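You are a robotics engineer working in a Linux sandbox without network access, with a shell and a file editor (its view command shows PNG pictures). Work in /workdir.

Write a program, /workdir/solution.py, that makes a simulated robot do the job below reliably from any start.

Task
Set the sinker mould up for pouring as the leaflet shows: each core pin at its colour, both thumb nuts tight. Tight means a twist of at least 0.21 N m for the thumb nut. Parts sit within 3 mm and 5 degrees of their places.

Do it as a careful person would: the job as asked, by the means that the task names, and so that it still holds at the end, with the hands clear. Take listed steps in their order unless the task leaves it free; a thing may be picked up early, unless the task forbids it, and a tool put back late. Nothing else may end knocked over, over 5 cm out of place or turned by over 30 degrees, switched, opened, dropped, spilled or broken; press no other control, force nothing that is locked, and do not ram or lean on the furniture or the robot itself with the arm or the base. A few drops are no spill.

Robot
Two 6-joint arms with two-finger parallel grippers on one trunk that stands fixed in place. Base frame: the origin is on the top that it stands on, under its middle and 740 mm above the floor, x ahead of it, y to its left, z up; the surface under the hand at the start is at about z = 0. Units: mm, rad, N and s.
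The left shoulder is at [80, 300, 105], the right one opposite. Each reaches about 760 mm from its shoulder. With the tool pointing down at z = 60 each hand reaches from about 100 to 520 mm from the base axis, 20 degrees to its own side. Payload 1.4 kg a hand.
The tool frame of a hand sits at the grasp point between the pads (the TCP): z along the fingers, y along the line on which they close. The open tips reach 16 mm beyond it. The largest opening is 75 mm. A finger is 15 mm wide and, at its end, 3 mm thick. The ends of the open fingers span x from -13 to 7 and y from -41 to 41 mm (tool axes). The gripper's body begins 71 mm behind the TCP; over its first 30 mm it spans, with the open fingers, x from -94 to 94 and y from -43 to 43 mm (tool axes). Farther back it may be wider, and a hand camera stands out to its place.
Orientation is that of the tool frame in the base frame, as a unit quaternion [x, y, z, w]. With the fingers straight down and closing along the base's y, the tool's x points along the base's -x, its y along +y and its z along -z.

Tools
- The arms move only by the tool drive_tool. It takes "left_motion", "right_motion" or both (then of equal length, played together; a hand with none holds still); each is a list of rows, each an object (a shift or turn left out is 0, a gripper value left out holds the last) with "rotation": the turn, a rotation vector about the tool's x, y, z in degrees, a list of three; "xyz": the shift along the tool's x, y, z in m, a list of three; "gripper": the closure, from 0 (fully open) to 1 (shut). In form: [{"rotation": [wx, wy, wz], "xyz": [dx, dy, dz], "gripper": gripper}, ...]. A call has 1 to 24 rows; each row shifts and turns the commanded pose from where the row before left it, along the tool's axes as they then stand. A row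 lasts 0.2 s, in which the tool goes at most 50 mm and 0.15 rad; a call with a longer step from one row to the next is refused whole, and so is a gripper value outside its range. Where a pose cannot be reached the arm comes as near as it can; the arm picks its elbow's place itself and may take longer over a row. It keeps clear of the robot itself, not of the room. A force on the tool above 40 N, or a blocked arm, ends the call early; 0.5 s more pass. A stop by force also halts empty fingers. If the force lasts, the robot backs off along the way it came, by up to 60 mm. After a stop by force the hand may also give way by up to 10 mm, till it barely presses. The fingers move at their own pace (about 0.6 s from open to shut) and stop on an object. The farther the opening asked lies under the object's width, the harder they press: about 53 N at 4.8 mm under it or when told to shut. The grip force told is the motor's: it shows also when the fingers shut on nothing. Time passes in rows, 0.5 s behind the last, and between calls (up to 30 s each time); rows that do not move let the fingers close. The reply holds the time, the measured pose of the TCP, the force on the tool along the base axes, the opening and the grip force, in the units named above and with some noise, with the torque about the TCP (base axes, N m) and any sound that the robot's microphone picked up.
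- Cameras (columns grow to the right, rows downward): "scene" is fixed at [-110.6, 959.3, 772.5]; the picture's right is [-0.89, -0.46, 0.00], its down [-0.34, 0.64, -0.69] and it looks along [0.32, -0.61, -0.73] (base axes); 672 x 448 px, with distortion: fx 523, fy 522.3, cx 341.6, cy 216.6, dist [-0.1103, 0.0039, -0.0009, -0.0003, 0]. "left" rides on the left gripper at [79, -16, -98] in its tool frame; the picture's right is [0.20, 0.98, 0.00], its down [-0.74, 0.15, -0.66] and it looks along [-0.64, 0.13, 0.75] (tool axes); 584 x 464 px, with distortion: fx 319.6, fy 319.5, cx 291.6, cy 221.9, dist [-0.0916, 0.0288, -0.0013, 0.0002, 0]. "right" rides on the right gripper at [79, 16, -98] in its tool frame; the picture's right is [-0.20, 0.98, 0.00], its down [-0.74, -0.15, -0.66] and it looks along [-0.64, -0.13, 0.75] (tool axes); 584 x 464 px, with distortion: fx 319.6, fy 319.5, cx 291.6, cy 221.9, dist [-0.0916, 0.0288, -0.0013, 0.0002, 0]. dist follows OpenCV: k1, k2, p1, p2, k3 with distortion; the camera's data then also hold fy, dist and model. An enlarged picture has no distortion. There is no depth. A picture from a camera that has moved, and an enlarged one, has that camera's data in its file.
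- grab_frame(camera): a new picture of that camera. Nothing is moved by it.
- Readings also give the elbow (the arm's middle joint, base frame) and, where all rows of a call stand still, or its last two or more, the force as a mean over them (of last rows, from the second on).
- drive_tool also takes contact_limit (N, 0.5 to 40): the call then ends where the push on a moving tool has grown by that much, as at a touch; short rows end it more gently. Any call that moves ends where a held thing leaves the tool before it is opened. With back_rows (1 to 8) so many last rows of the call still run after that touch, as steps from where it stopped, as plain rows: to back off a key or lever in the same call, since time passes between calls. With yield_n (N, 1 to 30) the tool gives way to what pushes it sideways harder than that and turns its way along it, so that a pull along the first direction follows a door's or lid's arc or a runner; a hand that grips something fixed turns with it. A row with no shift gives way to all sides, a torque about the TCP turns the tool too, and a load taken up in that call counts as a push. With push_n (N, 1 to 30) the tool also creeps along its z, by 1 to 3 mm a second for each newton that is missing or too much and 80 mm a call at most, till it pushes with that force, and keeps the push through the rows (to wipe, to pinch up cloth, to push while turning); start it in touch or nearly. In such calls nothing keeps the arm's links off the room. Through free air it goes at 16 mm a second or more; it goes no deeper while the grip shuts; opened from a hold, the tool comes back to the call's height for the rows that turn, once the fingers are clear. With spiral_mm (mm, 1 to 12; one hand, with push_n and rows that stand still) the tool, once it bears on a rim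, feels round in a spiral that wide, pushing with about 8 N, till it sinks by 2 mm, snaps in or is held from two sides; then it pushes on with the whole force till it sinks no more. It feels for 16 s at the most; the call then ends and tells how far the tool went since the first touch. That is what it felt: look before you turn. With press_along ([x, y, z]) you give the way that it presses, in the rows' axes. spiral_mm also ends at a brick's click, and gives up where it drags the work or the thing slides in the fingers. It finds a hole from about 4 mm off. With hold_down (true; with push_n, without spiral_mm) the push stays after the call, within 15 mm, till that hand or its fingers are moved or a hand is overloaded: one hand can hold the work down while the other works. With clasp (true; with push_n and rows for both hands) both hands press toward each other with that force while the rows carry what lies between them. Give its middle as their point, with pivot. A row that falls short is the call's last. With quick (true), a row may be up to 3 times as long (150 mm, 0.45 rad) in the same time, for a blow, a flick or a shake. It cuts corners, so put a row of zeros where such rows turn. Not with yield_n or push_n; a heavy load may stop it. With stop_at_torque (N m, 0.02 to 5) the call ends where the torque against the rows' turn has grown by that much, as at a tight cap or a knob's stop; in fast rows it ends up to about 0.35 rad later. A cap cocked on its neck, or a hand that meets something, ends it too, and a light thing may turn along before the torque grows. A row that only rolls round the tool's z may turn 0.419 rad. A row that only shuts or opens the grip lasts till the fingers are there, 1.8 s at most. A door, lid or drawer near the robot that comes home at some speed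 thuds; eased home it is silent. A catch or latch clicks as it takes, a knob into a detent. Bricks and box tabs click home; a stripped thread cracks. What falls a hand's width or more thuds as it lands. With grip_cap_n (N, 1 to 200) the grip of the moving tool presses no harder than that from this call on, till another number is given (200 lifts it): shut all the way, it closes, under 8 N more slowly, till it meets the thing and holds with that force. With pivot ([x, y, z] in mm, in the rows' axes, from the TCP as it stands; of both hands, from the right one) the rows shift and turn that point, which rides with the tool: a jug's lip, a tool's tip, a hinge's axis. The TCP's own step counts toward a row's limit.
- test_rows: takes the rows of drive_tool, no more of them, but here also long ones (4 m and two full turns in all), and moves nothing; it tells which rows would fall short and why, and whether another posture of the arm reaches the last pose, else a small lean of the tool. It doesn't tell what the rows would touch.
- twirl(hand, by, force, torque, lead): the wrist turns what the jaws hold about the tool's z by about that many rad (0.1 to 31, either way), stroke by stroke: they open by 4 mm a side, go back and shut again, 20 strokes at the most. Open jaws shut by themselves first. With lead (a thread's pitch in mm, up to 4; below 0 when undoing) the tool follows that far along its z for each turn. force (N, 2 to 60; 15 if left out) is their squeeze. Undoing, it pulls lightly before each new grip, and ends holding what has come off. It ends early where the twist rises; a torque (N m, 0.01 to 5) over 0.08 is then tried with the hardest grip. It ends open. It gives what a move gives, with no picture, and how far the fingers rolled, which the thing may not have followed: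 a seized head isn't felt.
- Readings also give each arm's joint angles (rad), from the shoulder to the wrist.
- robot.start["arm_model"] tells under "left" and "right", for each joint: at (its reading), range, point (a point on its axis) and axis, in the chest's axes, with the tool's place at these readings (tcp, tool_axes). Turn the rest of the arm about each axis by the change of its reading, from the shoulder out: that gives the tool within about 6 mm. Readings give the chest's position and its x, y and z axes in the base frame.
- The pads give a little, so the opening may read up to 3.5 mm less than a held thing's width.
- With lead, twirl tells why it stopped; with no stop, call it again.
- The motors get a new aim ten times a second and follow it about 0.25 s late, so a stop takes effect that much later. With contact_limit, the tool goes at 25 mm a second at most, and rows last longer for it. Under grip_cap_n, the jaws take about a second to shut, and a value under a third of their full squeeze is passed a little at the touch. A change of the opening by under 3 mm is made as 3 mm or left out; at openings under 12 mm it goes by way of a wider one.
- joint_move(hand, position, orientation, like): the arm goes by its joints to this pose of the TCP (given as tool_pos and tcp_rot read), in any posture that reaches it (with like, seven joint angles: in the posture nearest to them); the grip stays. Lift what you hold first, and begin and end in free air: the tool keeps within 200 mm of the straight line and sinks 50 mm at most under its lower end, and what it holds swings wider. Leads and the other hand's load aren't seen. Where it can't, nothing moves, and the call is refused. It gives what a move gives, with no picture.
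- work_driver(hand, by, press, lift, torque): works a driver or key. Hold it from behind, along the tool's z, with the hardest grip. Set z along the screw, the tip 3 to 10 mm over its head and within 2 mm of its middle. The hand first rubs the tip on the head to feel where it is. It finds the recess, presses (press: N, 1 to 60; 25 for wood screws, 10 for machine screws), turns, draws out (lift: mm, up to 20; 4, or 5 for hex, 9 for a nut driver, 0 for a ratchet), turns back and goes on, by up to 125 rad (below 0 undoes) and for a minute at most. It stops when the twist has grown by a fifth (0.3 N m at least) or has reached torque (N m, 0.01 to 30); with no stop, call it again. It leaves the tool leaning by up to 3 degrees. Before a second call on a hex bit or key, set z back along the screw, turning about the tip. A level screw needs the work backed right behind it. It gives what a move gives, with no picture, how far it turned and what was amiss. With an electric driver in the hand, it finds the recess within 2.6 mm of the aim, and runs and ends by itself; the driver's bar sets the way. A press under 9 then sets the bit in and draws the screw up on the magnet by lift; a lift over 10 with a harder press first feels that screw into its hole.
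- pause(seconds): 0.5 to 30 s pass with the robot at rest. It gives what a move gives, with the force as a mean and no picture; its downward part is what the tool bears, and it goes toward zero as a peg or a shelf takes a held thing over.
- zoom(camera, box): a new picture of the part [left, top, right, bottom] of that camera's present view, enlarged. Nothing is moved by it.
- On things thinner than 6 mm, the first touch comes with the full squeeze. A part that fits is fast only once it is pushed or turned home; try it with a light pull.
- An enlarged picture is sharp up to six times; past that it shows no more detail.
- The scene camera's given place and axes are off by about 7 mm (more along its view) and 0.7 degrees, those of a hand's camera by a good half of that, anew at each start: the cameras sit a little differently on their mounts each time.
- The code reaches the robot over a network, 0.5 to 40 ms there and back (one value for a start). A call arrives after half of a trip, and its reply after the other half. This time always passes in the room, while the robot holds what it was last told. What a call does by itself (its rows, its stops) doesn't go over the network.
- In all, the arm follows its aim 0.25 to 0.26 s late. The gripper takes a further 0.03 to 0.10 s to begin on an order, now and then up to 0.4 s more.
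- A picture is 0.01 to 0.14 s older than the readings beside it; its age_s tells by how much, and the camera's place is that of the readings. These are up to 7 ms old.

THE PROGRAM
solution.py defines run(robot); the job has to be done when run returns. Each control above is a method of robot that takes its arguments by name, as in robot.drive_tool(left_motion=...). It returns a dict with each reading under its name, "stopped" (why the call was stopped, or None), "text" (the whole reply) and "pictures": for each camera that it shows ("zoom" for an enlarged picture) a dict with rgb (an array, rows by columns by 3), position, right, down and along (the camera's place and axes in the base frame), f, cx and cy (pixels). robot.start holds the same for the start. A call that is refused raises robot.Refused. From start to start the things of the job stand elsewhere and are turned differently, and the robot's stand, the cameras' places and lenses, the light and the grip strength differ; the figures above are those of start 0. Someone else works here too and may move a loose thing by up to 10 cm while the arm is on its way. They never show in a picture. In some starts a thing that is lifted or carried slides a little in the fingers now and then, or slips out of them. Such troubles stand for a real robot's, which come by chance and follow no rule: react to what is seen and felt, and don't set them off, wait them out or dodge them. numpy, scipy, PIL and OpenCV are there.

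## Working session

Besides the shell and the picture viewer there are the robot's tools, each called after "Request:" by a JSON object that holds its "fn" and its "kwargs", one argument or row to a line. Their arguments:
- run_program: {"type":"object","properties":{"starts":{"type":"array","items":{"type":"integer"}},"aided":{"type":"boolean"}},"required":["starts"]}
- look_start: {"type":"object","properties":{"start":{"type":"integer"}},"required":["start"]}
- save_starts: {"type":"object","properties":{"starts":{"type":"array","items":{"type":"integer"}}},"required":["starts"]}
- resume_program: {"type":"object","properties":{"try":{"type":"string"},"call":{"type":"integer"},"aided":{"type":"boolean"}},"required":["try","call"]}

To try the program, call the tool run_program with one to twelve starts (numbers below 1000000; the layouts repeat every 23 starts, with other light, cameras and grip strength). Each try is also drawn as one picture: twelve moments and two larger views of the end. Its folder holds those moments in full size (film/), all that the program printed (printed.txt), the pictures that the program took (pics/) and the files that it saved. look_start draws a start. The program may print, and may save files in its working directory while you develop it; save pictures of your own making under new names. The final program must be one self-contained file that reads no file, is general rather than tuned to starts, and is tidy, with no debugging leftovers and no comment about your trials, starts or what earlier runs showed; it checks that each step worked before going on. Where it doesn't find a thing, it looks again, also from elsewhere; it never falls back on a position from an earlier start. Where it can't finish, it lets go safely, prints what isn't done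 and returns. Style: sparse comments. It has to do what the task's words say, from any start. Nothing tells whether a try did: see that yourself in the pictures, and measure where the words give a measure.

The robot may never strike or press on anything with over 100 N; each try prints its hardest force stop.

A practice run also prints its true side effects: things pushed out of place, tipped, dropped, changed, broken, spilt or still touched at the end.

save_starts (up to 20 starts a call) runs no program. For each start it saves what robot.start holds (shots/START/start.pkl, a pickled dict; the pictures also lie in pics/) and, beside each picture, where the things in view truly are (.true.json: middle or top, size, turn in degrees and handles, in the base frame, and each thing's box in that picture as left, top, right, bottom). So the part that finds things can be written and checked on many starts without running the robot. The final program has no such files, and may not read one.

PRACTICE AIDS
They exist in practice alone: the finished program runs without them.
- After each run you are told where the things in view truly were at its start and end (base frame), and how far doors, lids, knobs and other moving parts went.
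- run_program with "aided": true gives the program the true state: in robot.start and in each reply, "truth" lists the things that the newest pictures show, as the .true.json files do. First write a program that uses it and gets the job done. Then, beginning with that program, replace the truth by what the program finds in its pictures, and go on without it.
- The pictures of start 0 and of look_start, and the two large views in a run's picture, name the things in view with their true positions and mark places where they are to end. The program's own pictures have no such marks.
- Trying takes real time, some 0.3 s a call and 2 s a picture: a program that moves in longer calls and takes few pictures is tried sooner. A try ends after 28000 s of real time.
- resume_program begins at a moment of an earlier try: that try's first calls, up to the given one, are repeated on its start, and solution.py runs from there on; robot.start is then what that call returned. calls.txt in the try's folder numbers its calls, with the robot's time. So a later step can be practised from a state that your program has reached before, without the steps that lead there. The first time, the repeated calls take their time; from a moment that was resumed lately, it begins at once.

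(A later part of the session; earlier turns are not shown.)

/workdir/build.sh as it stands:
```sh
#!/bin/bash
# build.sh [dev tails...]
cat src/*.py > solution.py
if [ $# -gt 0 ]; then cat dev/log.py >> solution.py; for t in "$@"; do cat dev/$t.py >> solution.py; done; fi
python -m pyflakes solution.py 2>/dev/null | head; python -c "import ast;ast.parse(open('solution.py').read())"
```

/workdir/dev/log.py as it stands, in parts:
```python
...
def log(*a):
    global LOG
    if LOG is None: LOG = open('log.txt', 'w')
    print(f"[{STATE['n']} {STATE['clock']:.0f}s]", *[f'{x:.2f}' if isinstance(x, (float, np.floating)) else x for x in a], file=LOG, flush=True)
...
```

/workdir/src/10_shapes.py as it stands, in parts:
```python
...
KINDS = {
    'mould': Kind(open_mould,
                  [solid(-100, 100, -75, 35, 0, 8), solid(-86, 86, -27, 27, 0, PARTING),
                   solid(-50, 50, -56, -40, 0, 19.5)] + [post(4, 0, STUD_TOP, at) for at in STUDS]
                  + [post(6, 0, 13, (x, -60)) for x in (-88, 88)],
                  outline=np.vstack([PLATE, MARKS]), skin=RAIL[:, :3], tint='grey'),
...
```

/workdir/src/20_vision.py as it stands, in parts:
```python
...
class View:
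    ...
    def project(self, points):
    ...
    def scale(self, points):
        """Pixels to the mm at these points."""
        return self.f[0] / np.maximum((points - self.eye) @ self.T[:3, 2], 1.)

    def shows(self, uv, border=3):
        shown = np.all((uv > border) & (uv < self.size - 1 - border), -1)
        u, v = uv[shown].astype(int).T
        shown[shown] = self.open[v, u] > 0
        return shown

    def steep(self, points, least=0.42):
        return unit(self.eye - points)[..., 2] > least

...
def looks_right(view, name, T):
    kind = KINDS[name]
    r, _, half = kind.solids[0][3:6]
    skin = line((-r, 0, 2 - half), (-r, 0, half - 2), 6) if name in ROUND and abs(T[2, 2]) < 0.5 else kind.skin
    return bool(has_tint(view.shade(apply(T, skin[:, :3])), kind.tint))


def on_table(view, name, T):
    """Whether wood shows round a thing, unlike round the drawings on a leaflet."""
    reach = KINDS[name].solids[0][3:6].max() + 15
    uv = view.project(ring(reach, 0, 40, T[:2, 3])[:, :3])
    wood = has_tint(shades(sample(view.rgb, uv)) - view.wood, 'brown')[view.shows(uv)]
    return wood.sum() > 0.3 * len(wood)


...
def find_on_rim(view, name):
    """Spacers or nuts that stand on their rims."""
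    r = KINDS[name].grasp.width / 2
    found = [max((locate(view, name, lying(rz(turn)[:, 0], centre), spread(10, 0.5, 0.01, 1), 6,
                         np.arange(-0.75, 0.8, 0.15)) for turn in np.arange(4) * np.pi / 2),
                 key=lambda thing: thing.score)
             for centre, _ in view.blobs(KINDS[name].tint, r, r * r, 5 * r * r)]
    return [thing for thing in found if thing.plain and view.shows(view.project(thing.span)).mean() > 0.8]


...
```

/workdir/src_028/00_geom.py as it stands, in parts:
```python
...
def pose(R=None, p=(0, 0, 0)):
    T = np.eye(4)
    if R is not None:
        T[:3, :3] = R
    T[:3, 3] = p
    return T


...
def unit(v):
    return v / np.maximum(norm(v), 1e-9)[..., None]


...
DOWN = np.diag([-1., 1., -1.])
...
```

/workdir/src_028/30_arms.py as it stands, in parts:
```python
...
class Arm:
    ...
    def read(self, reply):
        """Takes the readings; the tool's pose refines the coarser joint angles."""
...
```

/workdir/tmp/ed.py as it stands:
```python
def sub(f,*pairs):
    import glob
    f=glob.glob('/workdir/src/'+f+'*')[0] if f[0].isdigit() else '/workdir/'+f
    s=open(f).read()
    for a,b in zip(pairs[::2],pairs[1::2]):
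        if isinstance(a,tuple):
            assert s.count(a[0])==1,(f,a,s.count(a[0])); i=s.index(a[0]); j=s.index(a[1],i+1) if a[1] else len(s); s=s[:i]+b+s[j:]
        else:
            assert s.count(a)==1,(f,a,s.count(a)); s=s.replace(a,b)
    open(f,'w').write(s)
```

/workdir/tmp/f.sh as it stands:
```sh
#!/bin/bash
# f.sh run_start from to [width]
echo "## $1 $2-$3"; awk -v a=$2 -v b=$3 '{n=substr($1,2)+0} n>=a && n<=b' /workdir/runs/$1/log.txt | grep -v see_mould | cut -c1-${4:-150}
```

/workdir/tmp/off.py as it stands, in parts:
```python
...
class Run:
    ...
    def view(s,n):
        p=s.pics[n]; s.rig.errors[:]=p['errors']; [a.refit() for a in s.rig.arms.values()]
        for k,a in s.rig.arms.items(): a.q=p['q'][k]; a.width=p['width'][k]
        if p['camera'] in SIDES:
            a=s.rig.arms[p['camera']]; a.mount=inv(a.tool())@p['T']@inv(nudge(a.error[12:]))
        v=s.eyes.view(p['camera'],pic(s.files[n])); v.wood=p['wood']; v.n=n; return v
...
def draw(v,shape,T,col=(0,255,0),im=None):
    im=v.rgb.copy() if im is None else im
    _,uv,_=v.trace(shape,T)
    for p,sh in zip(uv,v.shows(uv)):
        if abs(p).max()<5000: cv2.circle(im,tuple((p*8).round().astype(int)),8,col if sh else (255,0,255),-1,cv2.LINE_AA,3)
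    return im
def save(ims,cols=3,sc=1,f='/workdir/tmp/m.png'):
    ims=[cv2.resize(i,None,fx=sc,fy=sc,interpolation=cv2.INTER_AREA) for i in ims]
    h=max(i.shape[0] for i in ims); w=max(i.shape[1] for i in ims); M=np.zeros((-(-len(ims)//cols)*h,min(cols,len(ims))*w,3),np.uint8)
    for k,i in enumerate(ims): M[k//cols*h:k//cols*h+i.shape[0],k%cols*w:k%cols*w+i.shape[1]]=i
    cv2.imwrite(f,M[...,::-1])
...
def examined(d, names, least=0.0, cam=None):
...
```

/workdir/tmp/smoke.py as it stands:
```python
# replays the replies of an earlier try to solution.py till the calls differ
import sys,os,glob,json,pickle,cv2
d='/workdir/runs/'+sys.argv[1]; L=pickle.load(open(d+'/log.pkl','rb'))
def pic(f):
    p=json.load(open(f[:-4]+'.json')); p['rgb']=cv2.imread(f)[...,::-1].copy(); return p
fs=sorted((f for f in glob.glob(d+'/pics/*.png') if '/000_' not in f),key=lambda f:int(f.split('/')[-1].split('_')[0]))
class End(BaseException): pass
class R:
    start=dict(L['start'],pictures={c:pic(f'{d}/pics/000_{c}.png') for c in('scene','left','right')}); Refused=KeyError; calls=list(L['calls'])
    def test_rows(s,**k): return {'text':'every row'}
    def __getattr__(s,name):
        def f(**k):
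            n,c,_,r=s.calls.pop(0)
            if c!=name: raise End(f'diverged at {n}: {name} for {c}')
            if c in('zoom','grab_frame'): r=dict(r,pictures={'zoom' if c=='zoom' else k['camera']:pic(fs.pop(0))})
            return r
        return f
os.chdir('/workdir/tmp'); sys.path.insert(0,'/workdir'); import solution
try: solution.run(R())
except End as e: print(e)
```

```bash
cd /workdir && cat > tmp/e.py <<'E'
from ed import sub
sub('60',"""        ways += [replace(plain, tilt=tilt, aside=True) for tilt in (-RIM_TILT, RIM_TILT)]
""","""        ways += [replace(plain, tilt=tilt, aside=tilt < 1.5) for tilt in (-RIM_TILT, RIM_TILT, np.pi / 2)]
""")
E
cd tmp && python e.py; cd ..; sed -i 's/^for at in ((85,181.4).*/for at in ():/' tmp/t.py; python tmp/t.py | sed 's/np.float64//g' | cut -c1-150 | grep -v "^    "; cat > tmp/t3.py <<'E'
exec(open('/workdir/tmp/off.py').read())
rows=[]; t0=time.time(); N=0
for d in sorted(glob.glob('runs/028_*'))[::2]:
    r=Run(d)
    ns=[n for n in r.pics if 30<n<110]
    ex={int(l[1:].split()[0]) for l in open(d+'/log.txt') if 'examine' in l or 'see_mould' in l}
    for n in [n for n in ns if n not in ex]:
        v=r.view(n); N+=1
        for name in ('spacer','nut'):
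            for t in find_on_rim(v,name):
                if looks_right(v,name,t.T) and on_table(v,name,t.T) and v.steep(t.at): rows.append((round(t.score,2),name,d,n,t,round(v.scale(t.at),1)))
rows.sort(key=lambda r:-r[0]); print(N,len(rows),time.time()-t0); ims=[]
for s,name,d,n,t,sc in rows[:12]:
    print(s,name,d[-2:],n,t.at,sc); v=Run(d).view(n); u=v.project(t.at).astype(int); im=np.pad(draw(v,KINDS[name].shape,t.T),((70,70),(70,70),(0,0))); ims.append(im[u[1]:u[1]+140,u[0]:u[0]+140])
save(ims,6,1.5)
E
python tmp/t3.py
```

```text
nut [ 0.  0. -1.] ((14.8), 'left', 0, 148, array([-2. ,  0. , 12.3]), True, array([-0.53,  0.  , -0.85]), (105.02881864394521)) 0
   lay [290.   190.    16.16] [ 1.   0.  -0.1] 6.059193939110934
nut [ 0.  0. -1.] ((14.9), 'left', 0, 148, array([-2. ,  0. , 12.3]), True, array([-0.37, -0.37, -0.85]), (58.422857997151326)) 0
   lay [200.   160.    16.16] [ 1.   0.  -0.1] 6.297755583485865
nut [0.71 0.71 0.  ] ((21.3), 'left', 0, 90, array([0. , 0. , 9.5]), False, array([-0., -0., -1.]), (111.17378364162315)) 1
nut [-0.71  0.71  0.  ] ((26.3), 'right', 0, 90, array([0. , 0. , 9.5]), False, array([ 0.18,  0.18, -0.97]), (46.314409627886306)) 2
nut [ 0.71 -0.71  0.  ] ((21.1), 'left', 0, 90, array([0. , 0. , 9.5]), False, array([-0.,  0., -1.]), (52.331211939831945)) 1
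spacer [1. 0. 0.] ((14.5), 'left', 0, 60, array([ 0.,  0., 13.]), True, array([-0.5 ,  0.  , -0.87]), (91.20151141026068)) 1
   lay [230.  190.    7.7] [0.43 0.   0.9 ] 3.0869642638115606
spacer [0. 1. 0.] ((14.7), 'left', 0, -60, array([ 0.,  0., 13.]), True, array([ 0.  , -0.5 , -0.87]), (59.121646201579495)) 1
   lay [230.  190.    7.7] [0.38 0.22 0.9 ] 3.1169375616504196
129 72 75.29898762702942
0.89 spacer 89 88 [392.14 641.27   9.98] 0.7
0.88 spacer 85 69 [128.11 248.07   9.99] 0.5
0.85 spacer 89 66 [203.51 246.59   9.97] 0.5
0.84 spacer 79 75 [226.54 306.08   9.98] 0.5
0.81 spacer 81 99 [399.82 470.03  10.16] 1.5
0.81 spacer 85 69 [ 361.05 -136.41   10.  ] 0.6
0.8 spacer 83 109 [ 281.74 -331.75    9.92] 0.5
0.79 spacer 89 66 [398.66 635.72   9.97] 0.6
0.78 spacer 79 75 [ 408.53 -372.67    9.98] 0.7
0.77 nut 83 102 [247.72 246.99  14.97] 2.0
0.77 nut 83 103 [247.78 246.96  14.96] 2.0
0.77 spacer 87 70 [250.91 -20.94  10.01] 0.4
```

View /workdir/tmp/m.png

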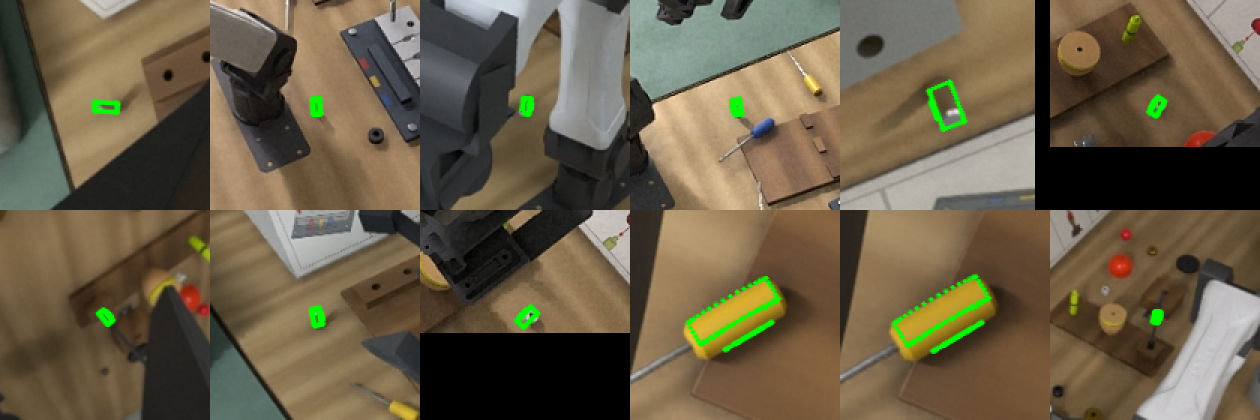

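```bash
cd /workdir && cat > tmp/e.py <<'E'
from ed import sub
sub('20',"""    return [thing for thing in found if thing.plain and view.shows(view.project(thing.span)).mean() > 0.8]
""","""    return [thing for thing in found if abs(unit(view.eye - thing.at) @ thing.T[:3, 2]) > 0.3
            and view.shows(view.project(thing.span)).mean() > 0.8]
""",'"""Spacers or nuts that stand on their rims."""','"""Spacers or nuts that stand on their rims and show a face."""')
E
cd tmp && python e.py; cd ..; ./build.sh none && timeout 500 python tmp/smoke.py 027_start74 | tail -5; ./build.sh tumble
```

```text
diverged at 390: zoom for drive_tool
```

Request:
{"fn": "run_program", "kwargs": {
  "starts": [89,92,93,94,97,98,99,86]
}}

```text
start 89: the program ran to its end; ended at 1947 s after 1353 calls; force stops 0; side effects: none; picture: runs/029_start89/film.png
truly, at the start (base frame, mm): steel dowel middle [389.0, 638.0, 14.0], turned 125.0 degrees; steel dowel middle [201.0, 248.0, 14.0], turned -3.0 degrees; red core pin middle [210.0, 470.0, 14.0], turned 143.0 degrees; yellow core pin middle [243.0, 639.0, 7.0], turned 110.0 degrees; blue core pin middle [193.0, 547.0, 14.0], turned 92.0 degrees; mould top middle [405.0, 356.0, 8.0], turned 85.0 degrees; steel spacer middle [92.0, 465.0, 5.0], turned -75.0 degrees; steel spacer middle [85.0, 180.0, 5.0], turned -101.0 degrees; thumb nut middle [416.0, 215.0, 8.0], turned -125.0 degrees; thumb nut middle [307.0, 145.0, 8.0], turned -87.0 degrees; red sight bead middle [417.0, -180.0, 10.0], turned -90.0 degrees; large brass ring middle [352.0, -175.0, 5.0], turned -90.0 degrees; sinker mould leaflet middle [568.0, 408.0, 133.0], turned -92.0 degrees; black band middle [277.0, -185.0, 5.0], turned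 -90.0 degrees; orange crown middle [377.0, -95.0, 15.0], turned -90.0 degrees; small steel ring middle [207.0, -170.0, 5.0], turned -90.0 degrees
truly, at the end (base frame, mm): steel dowel middle [295.0, 414.0, 27.0], turned 141.0 degrees; steel dowel middle [295.0, 306.0, 27.0], turned 42.0 degrees; red core pin middle [266.0, 393.0, 26.0], turned -90.0 degrees; yellow core pin middle [266.0, 360.0, 26.0], turned 89.0 degrees; blue core pin middle [266.0, 327.0, 26.0], turned -90.0 degrees; mould top middle [281.0, 360.0, 34.0], turned -90.0 degrees; steel spacer middle [276.0, 288.0, 47.0], turned -165.0 degrees; steel spacer middle [276.0, 432.0, 47.0], turned 67.0 degrees; thumb nut middle [276.0, 288.0, 59.0], turned -25.0 degrees; thumb nut middle [276.0, 432.0, 59.0], turned 109.0 degrees; large brass ring middle [352.0, -175.0, 5.0], turned -90.0 degrees; pin board middle [307.0, 541.0, 10.0], turned -93.0 degrees; red sight bead middle [417.0, -180.0, 10.0], turned -90.0 degrees; orange crown middle [377.0, -95.0, 15.0], turned -90.0 degrees; float stem middle [222.0, 60.0, 86.0], turned -90.0 degrees; balsa belly middle [302.0, 60.0, 34.0], turned -90.0 degrees
The mould is set up.

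start 92: the program ran to its end; ended at 1792 s after 1229 calls; force stops 0; side effects: none; picture: runs/029_start92/film.png
truly, at the start (base frame, mm): steel dowel middle [99.0, 586.0, 14.0], turned -172.0 degrees; steel dowel middle [318.0, 629.0, 14.0], turned -160.0 degrees; red core pin middle [79.0, 460.0, 6.0], turned 133.0 degrees; yellow core pin middle [199.0, 674.0, 6.0], turned 85.0 degrees; blue core pin middle [273.0, 537.0, 15.0], turned -87.0 degrees; mould top middle [384.0, 224.0, 8.0], turned 81.0 degrees; steel spacer middle [340.0, 357.0, 5.0], turned 159.0 degrees; steel spacer middle [68.0, 132.0, 5.0], turned 43.0 degrees; thumb nut middle [279.0, 192.0, 8.0], turned 82.0 degrees; thumb nut middle [224.0, 159.0, 8.0], turned -119.0 degrees; red sight bead middle [417.0, -180.0, 10.0], turned -90.0 degrees; large brass ring middle [352.0, -175.0, 5.0], turned -90.0 degrees; black band middle [277.0, -185.0, 5.0], turned -90.0 degrees; sinker mould leaflet middle [551.0, 434.0, 133.0], turned -88.0 degrees; orange crown middle [377.0, -95.0, 15.0], turned -90.0 degrees; lime antenna middle [382.0, 60.0, 38.0], turned -90.0 degrees
truly, at the end (base frame, mm): steel dowel middle [295.0, 414.0, 27.0], turned 64.0 degrees; red core pin middle [267.0, 393.0, 26.0], turned -90.0 degrees; yellow core pin middle [267.0, 360.0, 26.0], turned -90.0 degrees; blue core pin middle [266.0, 327.0, 26.0], turned -90.0 degrees; mould top middle [282.0, 360.0, 34.0], turned -90.0 degrees; steel spacer middle [276.0, 432.0, 47.0], turned 174.0 degrees; steel spacer middle [277.0, 288.0, 47.0], turned 90.0 degrees; thumb nut middle [276.0, 432.0, 59.0], turned 64.0 degrees; thumb nut middle [276.0, 288.0, 59.0], turned -115.0 degrees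; black band middle [277.0, -185.0, 5.0], turned -90.0 degrees; small steel ring middle [207.0, -170.0, 5.0], turned -90.0 degrees; pin board middle [320.0, 539.0, 10.0], turned -87.0 degrees; red sight bead middle [417.0, -180.0, 10.0], turned -90.0 degrees; orange crown middle [377.0, -95.0, 15.0], turned -90.0 degrees; float stem middle [222.0, 60.0, 86.0], turned -90.0 degrees; sinker mould leaflet middle [551.0, 434.0, 133.0], turned -88.0 degrees
The mould is set up.

start 93: the program ran to its end; ended at 354 s after 272 calls; force stops 0; side effects: mould spacer is still touched; picture: runs/029_start93/film.png
truly, at the start (base frame, mm): steel dowel middle [117.0, 480.0, 14.0], turned -62.0 degrees; steel dowel middle [173.0, 259.0, 14.0], turned -174.0 degrees; red core pin middle [274.0, 405.0, 14.0], turned -92.0 degrees; yellow core pin middle [225.0, 563.0, 6.0], turned 135.0 degrees; blue core pin middle [276.0, 449.0, 15.0], turned -92.0 degrees; mould top middle [391.0, 138.0, 8.0], turned -108.0 degrees; steel spacer middle [384.0, 307.0, 5.0], turned -158.0 degrees; steel spacer middle [156.0, 218.0, 5.0], turned 37.0 degrees; thumb nut middle [280.0, 106.0, 8.0], turned -93.0 degrees; red sight bead middle [417.0, -280.0, 10.0], turned -90.0 degrees; large brass ring middle [352.0, -275.0, 5.0], turned -90.0 degrees; orange crown middle [377.0, -195.0, 15.0], turned -90.0 degrees; sinker mould leaflet middle [566.0, 265.0, 133.0], turned -90.0 degrees; black band middle [277.0, -285.0, 5.0], turned -90.0 degrees; pin board middle [323.0, 447.0, 10.0], turned -92.0 degrees; white collar middle [367.0, -125.0, 5.0], turned -90.0 degrees
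truly, at the end (base frame, mm): steel dowel middle [117.0, 480.0, 14.0], turned -62.0 degrees; steel dowel middle [173.0, 259.0, 14.0], turned -174.0 degrees; red core pin middle [274.0, 405.0, 14.0], turned -92.0 degrees; yellow core pin middle [225.0, 563.0, 6.0], turned 135.0 degrees; blue core pin middle [276.0, 449.0, 15.0], turned -92.0 degrees; mould top middle [391.0, 138.0, 8.0], turned -108.0 degrees; steel spacer middle [383.0, 308.0, 79.0], turned -158.0 degrees; steel spacer middle [156.0, 218.0, 5.0], turned 37.0 degrees; thumb nut middle [79.0, 455.0, 15.0], turned 60.0 degrees; thumb nut middle [188.0, 53.0, 15.0], turned -121.0 degrees; pin board middle [323.0, 447.0, 10.0], turned -92.0 degrees; sinker mould leaflet middle [566.0, 265.0, 133.0], turned -90.0 degrees; black band middle [277.0, -285.0, 5.0], turned -90.0 degrees; large brass ring middle [352.0, -275.0, 5.0], turned -90.0 degrees; orange crown middle [377.0, -195.0, 15.0], turned -90.0 degrees; red sight bead middle [417.0, -280.0, 10.0], turned -90.0 degrees
CRASH

start 94: the program ran to its end; ended at 276 s after 199 calls; force stops 0; side effects: mould spacer is still touched; picture: runs/029_start94/film.png
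truly, at the start (base frame, mm): steel dowel middle [278.0, 477.0, 5.0], turned 180.0 degrees; steel dowel middle [245.0, 620.0, 22.0], turned 94.0 degrees; red core pin middle [191.0, 453.0, 8.0], turned -146.0 degrees; yellow core pin middle [78.0, 647.0, 6.0], turned 47.0 degrees; blue core pin middle [93.0, 502.0, 6.0], turned 14.0 degrees; mould top middle [398.0, 346.0, 8.0], turned -93.0 degrees; steel spacer middle [383.0, 213.0, 5.0], turned 11.0 degrees; steel spacer middle [435.0, 156.0, 5.0], turned 113.0 degrees; thumb nut middle [225.0, 213.0, 8.0], turned -112.0 degrees; thumb nut middle [265.0, 157.0, 8.0], turned 44.0 degrees; red sight bead middle [417.0, -180.0, 10.0], turned -90.0 degrees; large brass ring middle [352.0, -175.0, 5.0], turned -90.0 degrees; sinker mould leaflet middle [573.0, 379.0, 133.0], turned -92.0 degrees; black band middle [277.0, -185.0, 5.0], turned -90.0 degrees; orange crown middle [377.0, -95.0, 15.0], turned -90.0 degrees; lime antenna middle [382.0, 60.0, 38.0], turned -90.0 degrees
truly, at the end (base frame, mm): 
CRASH

start 97: the program ran to its end; ended at 237 s after 167 calls; force stops 0; side effects: mould spacer is still touched; picture: runs/029_start97/film.png
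truly, at the start (base frame, mm): steel dowel middle [163.0, 499.0, 14.0], turned -103.0 degrees; steel dowel middle [385.0, 678.0, 14.0], turned -175.0 degrees; red core pin middle [174.0, 430.0, 8.0], turned -121.0 degrees; yellow core pin middle [258.0, 600.0, 14.0], turned -2.0 degrees; blue core pin middle [113.0, 559.0, 6.0], turned -106.0 degrees; mould top middle [396.0, 366.0, 8.0], turned 79.0 degrees; steel spacer middle [400.0, 168.0, 5.0], turned 43.0 degrees; thumb nut middle [255.0, 194.0, 8.0], turned -115.0 degrees; thumb nut middle [406.0, 219.0, 8.0], turned -114.0 degrees; red sight bead middle [417.0, -180.0, 10.0], turned -90.0 degrees; large brass ring middle [352.0, -175.0, 5.0], turned -90.0 degrees; sinker mould leaflet middle [564.0, 395.0, 133.0], turned -90.0 degrees; black band middle [277.0, -185.0, 5.0], turned -90.0 degrees; orange crown middle [377.0, -95.0, 15.0], turned -90.0 degrees; small steel ring middle [207.0, -170.0, 5.0], turned -90.0 degrees; balsa belly middle [302.0, 60.0, 34.0], turned -90.0 degrees
truly, at the end (base frame, mm): steel dowel middle [163.0, 499.0, 14.0], turned -103.0 degrees; steel dowel middle [385.0, 678.0, 14.0], turned -175.0 degrees; red core pin middle [174.0, 430.0, 8.0], turned -121.0 degrees; yellow core pin middle [258.0, 600.0, 14.0], turned -2.0 degrees; blue core pin middle [113.0, 559.0, 6.0], turned -106.0 degrees; mould top middle [396.0, 366.0, 8.0], turned 79.0 degrees; steel spacer middle [400.0, 168.0, 5.0], turned 43.0 degrees; steel spacer middle [314.0, 131.0, 82.0], turned 51.0 degrees; thumb nut middle [290.0, 198.0, 15.0], turned -91.0 degrees; thumb nut middle [383.0, 143.0, 15.0], turned 58.0 degrees; balsa belly middle [302.0, 60.0, 34.0], turned -90.0 degrees; peg board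 middle [304.0, 60.0, 17.0], turned -90.0 degrees; lime antenna middle [382.0, 60.0, 38.0], turned -90.0 degrees; float stem middle [222.0, 60.0, 86.0], turned -90.0 degrees; orange crown middle [377.0, -95.0, 15.0], turned -90.0 degrees; black band middle [277.0, -185.0, 5.0], turned -90.0 degrees
CRASH

start 98: the program ran to its end; ended at 150 s after 119 calls; force stops 0; side effects: mould nut is still touched; picture: runs/029_start98/film.png
truly, at the start (base frame, mm): steel dowel middle [269.0, 585.0, 22.0], turned 63.0 degrees; steel dowel middle [250.0, 701.0, 14.0], turned -77.0 degrees; red core pin middle [6.0, 451.0, 6.0], turned 94.0 degrees; yellow core pin middle [38.0, 656.0, 6.0], turned 117.0 degrees; blue core pin middle [126.0, 612.0, 9.0], turned -92.0 degrees; mould top middle [334.0, 383.0, 8.0], turned -79.0 degrees; steel spacer middle [306.0, 181.0, 5.0], turned -86.0 degrees; steel spacer middle [99.0, 413.0, 5.0], turned 25.0 degrees; thumb nut middle [183.0, 241.0, 8.0], turned 147.0 degrees; thumb nut middle [331.0, 240.0, 8.0], turned 22.0 degrees; sinker mould leaflet middle [528.0, 416.0, 133.0], turned -92.0 degrees; red sight bead middle [367.0, -130.0, 10.0], turned -90.0 degrees; lime antenna middle [332.0, 110.0, 38.0], turned -90.0 degrees; large brass ring middle [302.0, -125.0, 5.0], turned -90.0 degrees; black band middle [227.0, -135.0, 5.0], turned -90.0 degrees; peg board middle [254.0, 110.0, 17.0], turned -90.0 degrees
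truly, at the end (base frame, mm): steel dowel middle [269.0, 585.0, 22.0], turned 63.0 degrees; steel dowel middle [250.0, 701.0, 14.0], turned -77.0 degrees; red core pin middle [6.0, 451.0, 6.0], turned 94.0 degrees; yellow core pin middle [38.0, 656.0, 6.0], turned 117.0 degrees; blue core pin middle [126.0, 612.0, 9.0], turned -92.0 degrees; mould top middle [334.0, 383.0, 8.0], turned -79.0 degrees; steel spacer middle [306.0, 181.0, 5.0], turned -86.0 degrees; steel spacer middle [99.0, 413.0, 5.0], turned 25.0 degrees; thumb nut middle [183.0, 241.0, 8.0], turned 147.0 degrees; thumb nut middle [330.0, 241.0, 81.0], turned 22.0 degrees; lime antenna middle [332.0, 110.0, 38.0], turned -90.0 degrees; balsa belly middle [252.0, 110.0, 34.0], turned -90.0 degrees; peg board middle [254.0, 110.0, 17.0], turned -90.0 degrees; float stem middle [172.0, 110.0, 86.0], turned -90.0 degrees; white collar middle [317.0, 25.0, 5.0], turned -90.0 degrees; sinker mould leaflet middle [528.0, 416.0, 133.0], turned -92.0 degrees
CRASH

start 99: the program ran to its end; ended at 336 s after 218 calls; force stops 0; side effects: mould spacer is still touched; picture: runs/029_start99/film.png
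truly, at the start (base frame, mm): steel dowel middle [234.0, 538.0, 22.0], turned -68.0 degrees; steel dowel middle [140.0, 356.0, 14.0], turned -170.0 degrees; red core pin middle [206.0, 387.0, 15.0], turned 172.0 degrees; yellow core pin middle [107.0, 643.0, 6.0], turned -12.0 degrees; blue core pin middle [167.0, 578.0, 15.0], turned -103.0 degrees; mould top middle [399.0, 358.0, 8.0], turned -92.0 degrees; steel spacer middle [288.0, 187.0, 5.0], turned -169.0 degrees; steel spacer middle [411.0, 209.0, 5.0], turned 175.0 degrees; thumb nut middle [358.0, 211.0, 8.0], turned -81.0 degrees; red sight bead middle [417.0, -180.0, 10.0], turned -90.0 degrees; large brass ring middle [352.0, -175.0, 5.0], turned -90.0 degrees; sinker mould leaflet middle [561.0, 385.0, 133.0], turned -93.0 degrees; black band middle [277.0, -185.0, 5.0], turned -90.0 degrees; orange crown middle [377.0, -95.0, 15.0], turned -90.0 degrees; lime antenna middle [382.0, 60.0, 38.0], turned -90.0 degrees; small steel ring middle [207.0, -170.0, 5.0], turned -90.0 degrees
truly, at the end (base frame, mm): steel dowel middle [234.0, 538.0, 22.0], turned -68.0 degrees; steel dowel middle [140.0, 356.0, 14.0], turned -170.0 degrees; red core pin middle [206.0, 387.0, 15.0], turned 172.0 degrees; yellow core pin middle [107.0, 643.0, 6.0], turned -12.0 degrees; blue core pin middle [167.0, 578.0, 15.0], turned -103.0 degrees; mould top middle [399.0, 358.0, 8.0], turned -92.0 degrees; steel spacer middle [288.0, 186.0, 81.0], turned -170.0 degrees; steel spacer middle [411.0, 209.0, 5.0], turned 175.0 degrees; thumb nut middle [72.0, 477.0, 15.0], turned 60.0 degrees; thumb nut middle [318.0, 161.0, 8.0], turned -164.0 degrees; balsa belly middle [302.0, 60.0, 34.0], turned -90.0 degrees;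 float stem middle [222.0, 60.0, 86.0], turned -90.0 degrees; peg board middle [304.0, 60.0, 17.0], turned -90.0 degrees; lime antenna middle [382.0, 60.0, 38.0], turned -90.0 degrees; orange crown middle [377.0, -95.0, 15.0], turned -90.0 degrees; large brass ring middle [352.0, -175.0, 5.0], turned -90.0 degrees
CRASH

start 86: the program ran to its end; ended at 261 s after 191 calls; force stops 0; side effects: mould spacer is still touched; picture: runs/029_start86/film.png
truly, at the start (base frame, mm): steel dowel middle [343.0, 396.0, 22.0], turned 16.0 degrees; steel dowel middle [345.0, 164.0, 14.0], turned -91.0 degrees; red core pin middle [195.0, 354.0, 9.0], turned 170.0 degrees; blue core pin middle [260.0, 447.0, 15.0], turned -90.0 degrees; mould top middle [419.0, 192.0, 8.0], turned 100.0 degrees; steel spacer middle [269.0, 41.0, 5.0], turned -130.0 degrees; steel spacer middle [386.0, 346.0, 5.0], turned 132.0 degrees; thumb nut middle [164.0, 149.0, 8.0], turned -177.0 degrees; thumb nut middle [196.0, 87.0, 8.0], turned 21.0 degrees; red sight bead middle [417.0, -280.0, 10.0], turned -90.0 degrees; large brass ring middle [352.0, -275.0, 5.0], turned -90.0 degrees; orange crown middle [377.0, -195.0, 15.0], turned -90.0 degrees; sinker mould leaflet middle [581.0, 260.0, 133.0], turned -90.0 degrees; pin board middle [307.0, 447.0, 10.0], turned -90.0 degrees; white collar middle [367.0, -125.0, 5.0], turned -90.0 degrees; pike float leaflet middle [581.0, -165.0, 133.0], turned -90.0 degrees
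truly, at the end (base frame, mm): steel dowel middle [343.0, 396.0, 22.0], turned 16.0 degrees; steel dowel middle [345.0, 164.0, 14.0], turned -91.0 degrees; red core pin middle [195.0, 354.0, 9.0], turned 170.0 degrees; blue core pin middle [260.0, 447.0, 15.0], turned -90.0 degrees; mould top middle [419.0, 192.0, 8.0], turned 100.0 degrees; steel spacer middle [269.0, 41.0, 5.0], turned -130.0 degrees; steel spacer middle [388.0, 347.0, 80.0], turned 129.0 degrees; thumb nut middle [142.0, 75.0, 15.0], turned -120.0 degrees; thumb nut middle [230.0, 77.0, 15.0], turned 59.0 degrees; pin board middle [307.0, 447.0, 10.0], turned -90.0 degrees; sinker mould leaflet middle [581.0, 260.0, 133.0], turned -90.0 degrees; orange crown middle [377.0, -195.0, 15.0], turned -90.0 degrees; red sight bead middle [417.0, -280.0, 10.0], turned -90.0 degrees; white collar middle [367.0, -125.0, 5.0], turned -90.0 degrees; float stem middle [222.0, -40.0, 86.0], turned -90.0 degrees; balsa belly middle [302.0, -40.0, 34.0], turned -90.0 degrees
CRASH
```

```bash
cd /workdir; for s in 93 94 97 98 99 86; do echo "## $s"; grep -E "TUMBLE|LAY|Error|TROUBLE|in tumble" runs/029_start$s/log.txt | cut -c1-130; done; for s in 89 92; do echo "## $s"; grep -E "TUMBLE|LAY (nut|spa)|TROUBLE|plan (nut|spa)|LOSE|LOOK_FOR|SOUND" runs/029_start$s/log.txt | cut -c1-165; done
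```

```text
## 93
[183 198s] TUMBLE nut[279.3 106.6   7.5] z[ 0.   -0.01  1.  ] s0.90 3.94 40.00
[199 220s] LAY nut [ 80.   460.    16.71] [-0.85  0.49  0.16]
[218 280s] TUMBLE nut[ 80.  460.   15.2] z[-0.87  0.5   0.  ] s0.90 inf 120.32
[218 280s] TUMBLE nut[183.3  38.2   7.5] z[-0.   -0.01  1.  ] s0.88 2.77 -32.00
[237 304s] LAY nut [200.    70.    16.16] [-0.86  0.5   0.1 ]
[254 331s] TUMBLE spacer[380.9 308.2   5. ] z[0.01 0.   1.  ] s0.91 3.79 40.00
  File "solution.py", line 2617, in tumble
ValueError: min() iterable argument is empty
## 94
[76 93s] TUMBLE nut[263.7 155.2   7.5] z[-0. -0.  1.] s0.88 2.84 -32.00
[93 116s] LAY nut [290.   190.    16.16] [-1.   0.   0.1]
[110 146s] TUMBLE nut[290.  190.   15.2] z[-1.  0.  0.] s0.88 2.64 -120.32
[128 170s] LAY nut [320.   160.    13.62] [-0.38  0.22 -0.9 ]
[144 193s] TUMBLE nut[223.2 210.7   7.5] z[-0.  0.  1.] s0.76 2.88 -32.00
[163 220s] LAY nut [230.   160.    16.16] [-1.   0.   0.1]
[178 249s] TUMBLE spacer[381.1 211.5   5. ] z[0.   0.01 1.  ] s0.88 3.91 40.00
  File "solution.py", line 2617, in tumble
ValueError: min() iterable argument is empty
## 97
[79 106s] TUMBLE nut[249.8 199.3   7.5] z[ 0.01 -0.03  1.  ] s0.73 3.14 -32.00
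[97 130s] LAY nut [290.   190.    16.16] [-1.   0.   0.1]
[112 157s] TUMBLE nut[290.  190.   15.2] z[-1.  0.  0.] s0.76 inf 120.32
[112 157s] TUMBLE nut[397.9 226.1   7.5] z[ 0.02 -0.02  1.  ] s0.70 3.10 -32.00
[131 184s] LAY nut [380.   130.    16.16] [-0.86  0.5   0.1 ]
[149 215s] TUMBLE spacer[307.4 138.2   5. ] z[ 0.02 -0.02  1.  ] s0.81 3.67 40.00
  File "solution.py", line 2617, in tumble
ValueError: min() iterable argument is empty
## 98
[103 130s] TUMBLE nut[330.5 239.9   7.5] z[ 0.   -0.01  1.  ] s0.88 3.87 40.00
  File "solution.py", line 2617, in tumble
ValueError: min() iterable argument is empty
## 99
[94 119s] TUMBLE nut[128.9 214.3   7.5] z[ 0.   -0.01  1.  ] s0.84 2.90 -32.00
[111 149s] LAY nut [230.   160.    16.16] [-1.   0.   0.1]
[128 178s] TUMBLE nut[230.  160.   15.2] z[-1.  0.  0.] s0.84 2.57 -120.32
[146 204s] LAY nut [320.   160.    13.62] [-0.38  0.22 -0.9 ]
[162 228s] TUMBLE nut[355.9 216.8   7.5] z[ 0.   -0.01  1.  ] s0.84 3.78 40.00
[180 251s] LAY nut [ 80.   490.    16.71] [-0.85  0.49  0.16]
[199 310s] TUMBLE spacer[286.  193.1   5. ] z[-0.   -0.01  1.  ] s0.91 3.86 40.00
  File "solution.py", line 2617, in tumble
ValueError: min() iterable argument is empty
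## 86
[103 134s] TUMBLE nut[163.6 146.5   7.5] z[-0.01  0.    1.  ] s0.79 2.68 -32.00
[120 157s] LAY nut [140.    70.    16.16] [-0.86  0.5   0.1 ]
[137 185s] TUMBLE nut[140.   70.   15.2] z[-0.87  0.5   0.  ] s0.79 inf 120.32
[137 185s] TUMBLE nut[195.4  84.6   7.5] z[-0. -0.  1.] s0.78 2.76 -32.00
[155 210s] LAY nut [230.    70.    16.16] [-0.86  0.5   0.1 ]
[173 236s] TUMBLE spacer[385.8 343.7   5. ] z[-0.  0.  1.] s0.90 3.99 40.00
  File "solution.py", line 2617, in tumble
ValueError: min() iterable argument is empty
## 89
[90 102s] TUMBLE nut[304.2 153.7   7.5] z[ 0.01 -0.01  1.  ] s0.73 2.82 -32.00
[108 130s] LAY nut [290.   160.    16.16] [-1.   0.   0.1]
[125 162s] TUMBLE nut[290.  160.   15.2] z[-1.  0.  0.] s0.73 2.83 -120.32
[143 188s] LAY nut [290.   160.    13.62] [-0.38  0.22 -0.9 ]
[159 211s] TUMBLE nut[412.2 222.7   7.5] z[ 0.   -0.02  1.  ] s0.72 2.99 -32.00
[176 236s] LAY nut [380.   190.    16.16] [-1.   0.   0.1]
[193 264s] TUMBLE spacer[ 85.  181.5   5. ] z[-0. -0.  1.] s0.94 inf -35.00
[491 678s] plan spacer[ 92.2 467.2   5. ] z[ 0.   -0.01  1.  ] s0.86 [72. -6. 47.] left 0.80 slack 0 grasp [ 0.  0. 18.  0.] z [-0.    0.01 -1.  ] q [-1.41 -0.14  2.
[531 732s] LOOK_FOR spacer
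[583 776s] plan spacer[ 84.4 183.5   5. ] z[ 0. -0.  1.] s0.92 [-72.  -6.  47.] left 10.12 slack 1 grasp [  2. -30.  18.   0.] z [-0.25  0.44 -0.86] q [1.18 0.26 2.2
[627 858s] LOOK_FOR nut
[745 956s] plan nut[280.5 171.9   7.5] z[-0.01  0.02 -1.  ] s0.72 [-72.   -6.   59.5] left 15.63 slack 0 grasp [  2.5 148.   18.    1. ] z [-0.47 -0.25 -0.85] q [0.1
[754 980s] TROUBLE in install the fingers do not get down to the nut
[757 985s] plan nut[284.5 162.6   7.5] z[ 0.    0.01 -1.  ] s0.72 [-72.   -6.   59.5] left 15.17 slack 0 grasp [  2.5 148.   18.    1. ] z [-0.53  0.01 -0.85] q [0.3
[766 996s] TROUBLE in install the fingers do not get down to the nut
[769 1000s] plan nut[284.6 162.6   7.5] z[ 0.01  0.   -1.  ] s0.72 [-72.   -6.   59.5] left 16.73 slack 0 grasp [   2.5 -135.    18.     1. ] z [ 0.62 -0.35 -0.7 ] q
[785 1022s] LAY nut [170.   160.    16.16] [ 0.5   0.86 -0.1 ]
[802 1059s] plan nut[170.  160.   15.2] z[0.5  0.87 0.  ] s0.82 [-72.   -6.   59.5] left 14.71 slack 0 grasp [ 2.5 60.  18.   1. ] z [-0.25 -0.43 -0.87] q [ 0.15 -0.
[822 1090s] LAY nut [170.   160.    11.62] [0.43 0.   0.9 ]
[840 1116s] plan nut[170.  160.    7.5] z[0. 0. 1.] s0.82 [-72.   -6.   59.5] left 0.29 slack 0 grasp [ 2.5  0.  18.   0. ] z [ 0.  0. -1.] q [ 0.72 -0.15  2.39  0.9
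[1056 1475s] LOOK_FOR nut
[1063 1484s] plan nut[370.2 189.8  15.3] z[-1.    0.01  0.01] s0.71 [72.  -6.  59.5] left 14.56 slack 0 grasp [  2.5 -60.   18.    1. ] z [ 0.5  -0.   -0.87] q [0.39
[1080 1512s] LAY nut [350.   190.    11.62] [-0.22 -0.38  0.9 ]
[1098 1538s] plan nut[350.  190.    7.5] z[0. 0. 1.] s0.76 [72.  -6.  59.5] left 0.29 slack 0 grasp [ 2.5  0.  18.   0. ] z [ 0.  0. -1.] q [0.28 0.37 1.82 0.98 1.56
## 92
[103 118s] TUMBLE nut[278.7 193.2   7.5] z[0.   0.01 1.  ] s0.79 3.94 40.00
[119 142s] LAY nut [ 80.   520.    16.71] [-0.85  0.49  0.16]
[136 200s] TUMBLE nut[ 80.  520.   15.2] z[-0.87  0.5   0.  ] s0.87 2.67 120.32
[143 209s] TROUBLE in glide out of reach
[143 209s] TUMBLE failed out of reach
[146 214s] TUMBLE nut[224.5 159.3   7.5] z[ 0. -0.  1.] s0.77 2.82 -32.00
[153 223s] LOSE nut[224.5 159.3   7.5] z[ 0. -0.  1.] s0.77
[197 293s] TUMBLE failed something holds the hand up
[200 298s] TUMBLE spacer[ 68.8 132.1   5. ] z[0. 0. 1.] s0.90 2.74 -32.00
[218 323s] LAY spacer [110.   100.    10.96] [-0.85  0.49  0.16]
[529 767s] plan spacer[339.9 358.    5. ] z[-0. -0.  1.] s0.90 [-72.  -6.  47.] left 0.79 slack 0 grasp [ 0.  0. 18.  0.] z [ 0.  0. -1.] q [-0.18  0.34  1.86  0.99 
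[567 818s] LOOK_FOR spacer
[624 857s] plan spacer[107.6 106.5  10.1] z[-0.86  0.51  0.01] s0.82 [72. -6. 47.] left 14.55 slack 0 grasp [  0. -60.  18.   1.] z [ 0.42 -0.25 -0.87] q [ 1.48 -0.4
[641 892s] LAY spacer [ 80.  130.    7.7] [-0.22  0.38  0.9 ]
[655 916s] plan spacer[ 80. 130.   5.] z[0. 0. 1.] s0.84 [72. -6. 47.] left 0.55 slack 0 grasp [ 0.  0. 18.  0.] z [ 0.  0. -1.] q [ 1.33 -0.11  2.37  0.94  1.59  0.
[694 970s] plan nut[179.  193.6   7.5] z[ 0. -0.  1.] s0.85 [72.  -6.  59.5] left 0.07 slack 0 grasp [ 2.5  0.  18.   0. ] z [-0.  0. -1.] q [ 0.62 -0.13  2.39  0.95
[909 1320s] LOOK_FOR nut
[977 1369s] plan nut[ 75.3 512.   15.3] z[-0.87  0.49 -0.  ] s0.87 [-72.   -6.   59.5] left 14.64 slack 0 grasp [ 2.5 60.  18.   1. ] z [ 0.44 -0.25 -0.86] q [-1.86 
[982 1386s] LOSE nut[ 75.3 512.   15.3] z[-0.87  0.49 -0.  ] s0.87
[988 1391s] plan nut[ 75.4 510.6  15.3] z[-0.87  0.5  -0.  ] s0.76 [-72.   -6.   59.5] left 17.61 slack 0 grasp [ 2.5 60.  18.   1. ] z [ 0.44 -0.25 -0.86] q [-1.86 
[1003 1413s] LAY nut [ 50.   520.    11.62] [-0.22  0.38  0.9 ]
[1018 1437s] plan nut[ 50.  520.    7.5] z[0. 0. 1.] s0.79 [-72.   -6.   59.5] left 0.15 slack 0 grasp [ 2.5  0.  18.   0. ] z [ 0.  0. -1.] q [-1.59  0.05  2.2   0.
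```

```bash
cd /workdir && tmp/f.sh 029_start89 745 802 170 | grep -v "examine left dowel"; tmp/f.sh 029_start89 583 600 170| grep -v "examine left dowel"; tmp/f.sh 029_start92 146 154 170;  tmp/f.sh 029_start92 192 200 170; tmp/f.sh 029_start92 977 1003 170 | grep -v "examine left dowel"
```

```text
## 029_start89 745-802
[745 956s] plan nut[280.5 171.9   7.5] z[-0.01  0.02 -1.  ] s0.72 [-72.   -6.   59.5] left 15.63 slack 0 grasp [  2.5 148.   18.    1. ] z [-0.47 -0.25 -0.85] q [0.18 0.5
[747 972s] go left [285. 174.  61.] [0.19 0.49 1.71 1.43 1.22 0.66] err [-0.  -0.6 -0.7]
[748 972s] examine left nut[280.5 171.9   7.5] z[-0.01  0.02 -1.  ] s0.72 -> nut[284.  162.1   7.5] z[ 0.   -0.01 -1.  ] s0.57
[751 976s]   glide z 33.46 miss [-0.67 -0.24  0.13] ()  F [0.1, -0.2, -0.9]
[752 976s] examine left nut[284.  162.1   7.5] z[ 0.   -0.01 -1.  ] s0.72 -> nut[284.5 162.6   7.5] z[ 0.    0.01 -1.  ] s0.64
[754 980s]   glide z 16.51 miss [ 2.94 -2.74 11.7 ] (0.1,)  F [1.4, 0.6, 6.0]
[754 980s] TROUBLE in install the fingers do not get down to the nut
[754 980s] MISHAP free_hands
[757 985s] ===== ['nut', 'nut']
[757 985s] plan nut[284.5 162.6   7.5] z[ 0.    0.01 -1.  ] s0.72 [-72.   -6.   59.5] left 15.17 slack 0 grasp [  2.5 148.   18.    1. ] z [-0.53  0.01 -0.85] q [0.36 0.7
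[759 987s] go left [286. 164.  62.] [0.36 0.56 1.55 1.5  1.37 0.34] err [1. 0. 1.]
[760 987s] examine left nut[284.5 162.6   7.5] z[ 0.    0.01 -1.  ] s0.72 -> nut[284.2 162.1   7.5] z[ 0.02  0.01 -1.  ] s0.60
[763 992s]   glide z 33.55 miss [0.46 0.23 0.34] ()  F [0.8, 0.0, -0.7]
[764 992s] examine left nut[284.2 162.1   7.5] z[ 0.02  0.01 -1.  ] s0.72 -> nut[284.6 162.6   7.5] z[ 0.01  0.   -1.  ] s0.59
[766 996s]   glide z 16.51 miss [-1.49  2.15  3.07] (0.1,)  F [-0.7, 0.6, 1.2]
[766 996s] TROUBLE in install the fingers do not get down to the nut
[766 996s] MISHAP free_hands
[769 1000s] ===== ['nut', 'nut']
[769 1000s] plan nut[284.6 162.6   7.5] z[ 0.01  0.   -1.  ] s0.72 [-72.   -6.   59.5] left 16.73 slack 0 grasp [   2.5 -135.    18.     1. ] z [ 0.62 -0.35 -0.7 ] q [ 0.
[772 1005s] go left [279. 165.  63.] [ 0.55 -0.58  2.64  0.31  1.58  0.04] err [-0.4 -0.3  0.7]
[773 1005s] examine left nut[284.6 162.6   7.5] z[ 0.01  0.   -1.  ] s0.72 -> nut[286.2 161.1   9.6] z[ 0.01 -0.01 -1.  ] s0.82
[776 1009s]   glide z 36.18 miss [-0.14 -0.58 -0.02] ()  F [-0.4, -1.0, 0.4]
[778 1014s]   glide z 19.18 miss [-0.79  0.19 -0.48] (0.1,)  F [-0.6, 0.3, 0.1]
[781 1017s] load 0.82 w 28.60 [ 2.18  0.15 11.07] [0.706, -0.008, 0.708]
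[785 1022s] LAY nut [170.   160.    16.16] [ 0.5   0.86 -0.1 ]
[789 1042s] go left [166. 151.  54.] [ 1.43  0.31  2.09  1.33  1.96 -0.54] err [ 0.2 -1.7 -1.3]
[792 1044s] load 0.80 w 28.60 [ 2.18  0.19 11.07] [0.705, -0.009, 0.709]
[794 1048s]   glide z 28.33 miss [-0.05 -1.42 -2.22] ()  F [0.5, -0.6, -1.1]
[796 1051s]   glide z 28.33 miss [-0.33 -1.18 -0.67] ()  F [0.1, -0.7, -1.1]
[798 1055s]   glide z 23.33 miss [-0.37  0.06  1.46] (0.05, 0.015, 1.5)  F [-0.4, -2.0, 0.7]
[802 1059s] plan nut[170.  160.   15.2] z[0.5  0.87 0.  ] s0.82 [-72.   -6.   59.5] left 14.71 slack 0 grasp [ 2.5 60.  18.   1. ] z [-0.25 -0.43 -0.87] q [ 0.15 -0.11  2
## 029_start89 583-600
[583 776s] plan spacer[ 84.4 183.5   5. ] z[ 0. -0.  1.] s0.92 [-72.  -6.  47.] left 10.12 slack 1 grasp [  2. -30.  18.   0.] z [-0.25  0.44 -0.86] q [1.18 0.26 2.23 1.2
[589 803s] go left [ 91. 175.  62.] [1.18 0.17 2.13 1.39 1.49 0.13] err [ 1.1  0.7 -0. ]
[590 803s] examine left spacer[ 84.4 183.5   5. ] z[ 0. -0.  1.] s0.92 -> spacer[ 85.2 179.9   5. ] z[-0.02  0.    1.  ] s0.74
[592 807s]   glide z 34.51 miss [0.23 0.49 0.17] ()  F [0.3, -0.2, -0.9]
[593 807s] examine left spacer[ 85.2 179.9   5. ] z[-0.02  0.    1.  ] s0.92 -> spacer[ 85.1 179.3   5. ] z[0.01 0.   1.  ] s0.69
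[595 812s]   glide z 17.40 miss [-0.59  0.89  1.33] (0.1,)  F [-1.8, 1.0, 0.3]
[598 815s] load 0.86 w 18.00 [ 1.97  0.32 14.84] [0.509, -0.001, -0.861]
## 029_start92 146-154
[146 214s] TUMBLE nut[224.5 159.3   7.5] z[ 0. -0.  1.] s0.77 2.82 -32.00
[150 221s] go left [226. 163.  66.] [0.28 0.32 1.93 1.38 1.21 0.68] err [-2.4  0.9 -0.6]
[151 221s] examine left nut[224.5 159.3   7.5] z[ 0. -0.  1.] s0.77 -> nut[210.5 162.9   7.5] z[-0.  0. -1.] s0.00
[153 223s] LOSE nut[224.5 159.3   7.5] z[ 0. -0.  1.] s0.77
## 029_start92 192-200
[193 286s]   glide z 38.46 miss [-31.2   59.57   7.51] ()  F [-3.5, 24.1, 2.9]
[197 293s]   glide z 38.46 miss [-33.97  61.31   9.27] ()  F [-5.3, 29.0, 2.8]
[197 293s] TUMBLE failed something holds the hand up
[197 293s] MISHAP free_hands
[200 298s] TUMBLE spacer[ 68.8 132.1   5. ] z[0. 0. 1.] s0.90 2.74 -32.00
## 029_start92 977-1003
[977 1369s] examine scene nut[ 75.4 511.8  15.1] z[-0.87  0.5  -0.01] s0.87 -> nut[ 75.3 512.   15.3] z[-0.87  0.49 -0.  ] s0.87
[977 1369s] plan nut[ 75.3 512.   15.3] z[-0.87  0.49 -0.  ] s0.87 [-72.   -6.   59.5] left 14.64 slack 0 grasp [ 2.5 60.  18.   1. ] z [ 0.44 -0.25 -0.86] q [-1.86  0.33
[979 1384s] go left [ 69. 516.  67.] [-1.86  0.25  1.97  1.36  1.25  0.66] err [-0.1  0.5 -1.1]
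[980 1384s] examine left nut[ 75.3 512.   15.3] z[-0.87  0.49 -0.  ] s0.87 -> nut[ 58.6 518.6  16.1] z[-0.86  0.5   0.09] s0.00
[982 1386s] LOSE nut[ 75.3 512.   15.3] z[-0.87  0.49 -0.  ] s0.87
[985 1391s] go left [186. 467. 341.] [-0.85 -0.57  1.54  1.48  1.85  1.75] err [-2.1  0.1  0.9]
[988 1391s] examine left nut[ 75.4 510.8  15.1] z[-0.86  0.5   0.  ] s0.71 -> nut[ 75.4 510.6  15.3] z[-0.87  0.5  -0.  ] s0.76
[988 1391s] plan nut[ 75.4 510.6  15.3] z[-0.87  0.5  -0.  ] s0.76 [-72.   -6.   59.5] left 17.61 slack 0 grasp [ 2.5 60.  18.   1. ] z [ 0.44 -0.25 -0.86] q [-1.86  0.33
[990 1397s] go left [ 70. 514.  68.] [-1.86  0.24  1.99  1.36  1.25  0.66] err [ 0.4 -0.5 -0.8]
[991 1397s] examine left nut[ 75.4 510.6  15.3] z[-0.87  0.5  -0.  ] s0.76 -> nut[ 73.4 512.1  15.3] z[-0.87  0.49 -0.  ] s0.65
[993 1401s]   glide z 40.51 miss [ 0.34 -0.03 -0.34] ()  F [0.1, 0.7, 0.0]
[994 1401s] examine left nut[ 73.4 512.1  15.3] z[-0.87  0.49 -0.  ] s0.76 -> nut[ 74.  512.2  15.4] z[-0.87  0.5  -0.01] s0.79
[996 1406s]   glide z 23.52 miss [-0.46 -0.05  0.08] (0.1,)  F [-0.4, 0.6, 0.0]
[999 1408s] load 0.71 w 28.90 [ 2.18  0.43 10.3 ] [-0.868, 0.006, -0.497]
[1003 1413s] LAY nut [ 50.   520.    11.62] [-0.22  0.38  0.9 ]
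```

```bash
cd /workdir && cat > tmp/t3.py <<'E'
exec(open('/workdir/tmp/off.py').read())
ims=[]
for d,lo,hi in (('runs/029_start89',746,815),('runs/029_start92',978,996),('runs/029_start92',625,636)):
    for r,n,name,A,B,s in examined(d,['nut','spacer'],0):
        if lo<=n<=hi and n in r.pics:
            if B[2,2]<-.8: B=pose(DOWN,B[:3,3])
            im=draw(r.view(n),KINDS[name].shape,B); cv2.putText(im,f'{d[-2:]} {n} {s}',(3,20),0,0.7,(255,255,0),2); ims.append(im)
save(ims[:15],5,0.55)
E
python tmp/t3.py
```

```text
(no output)
```

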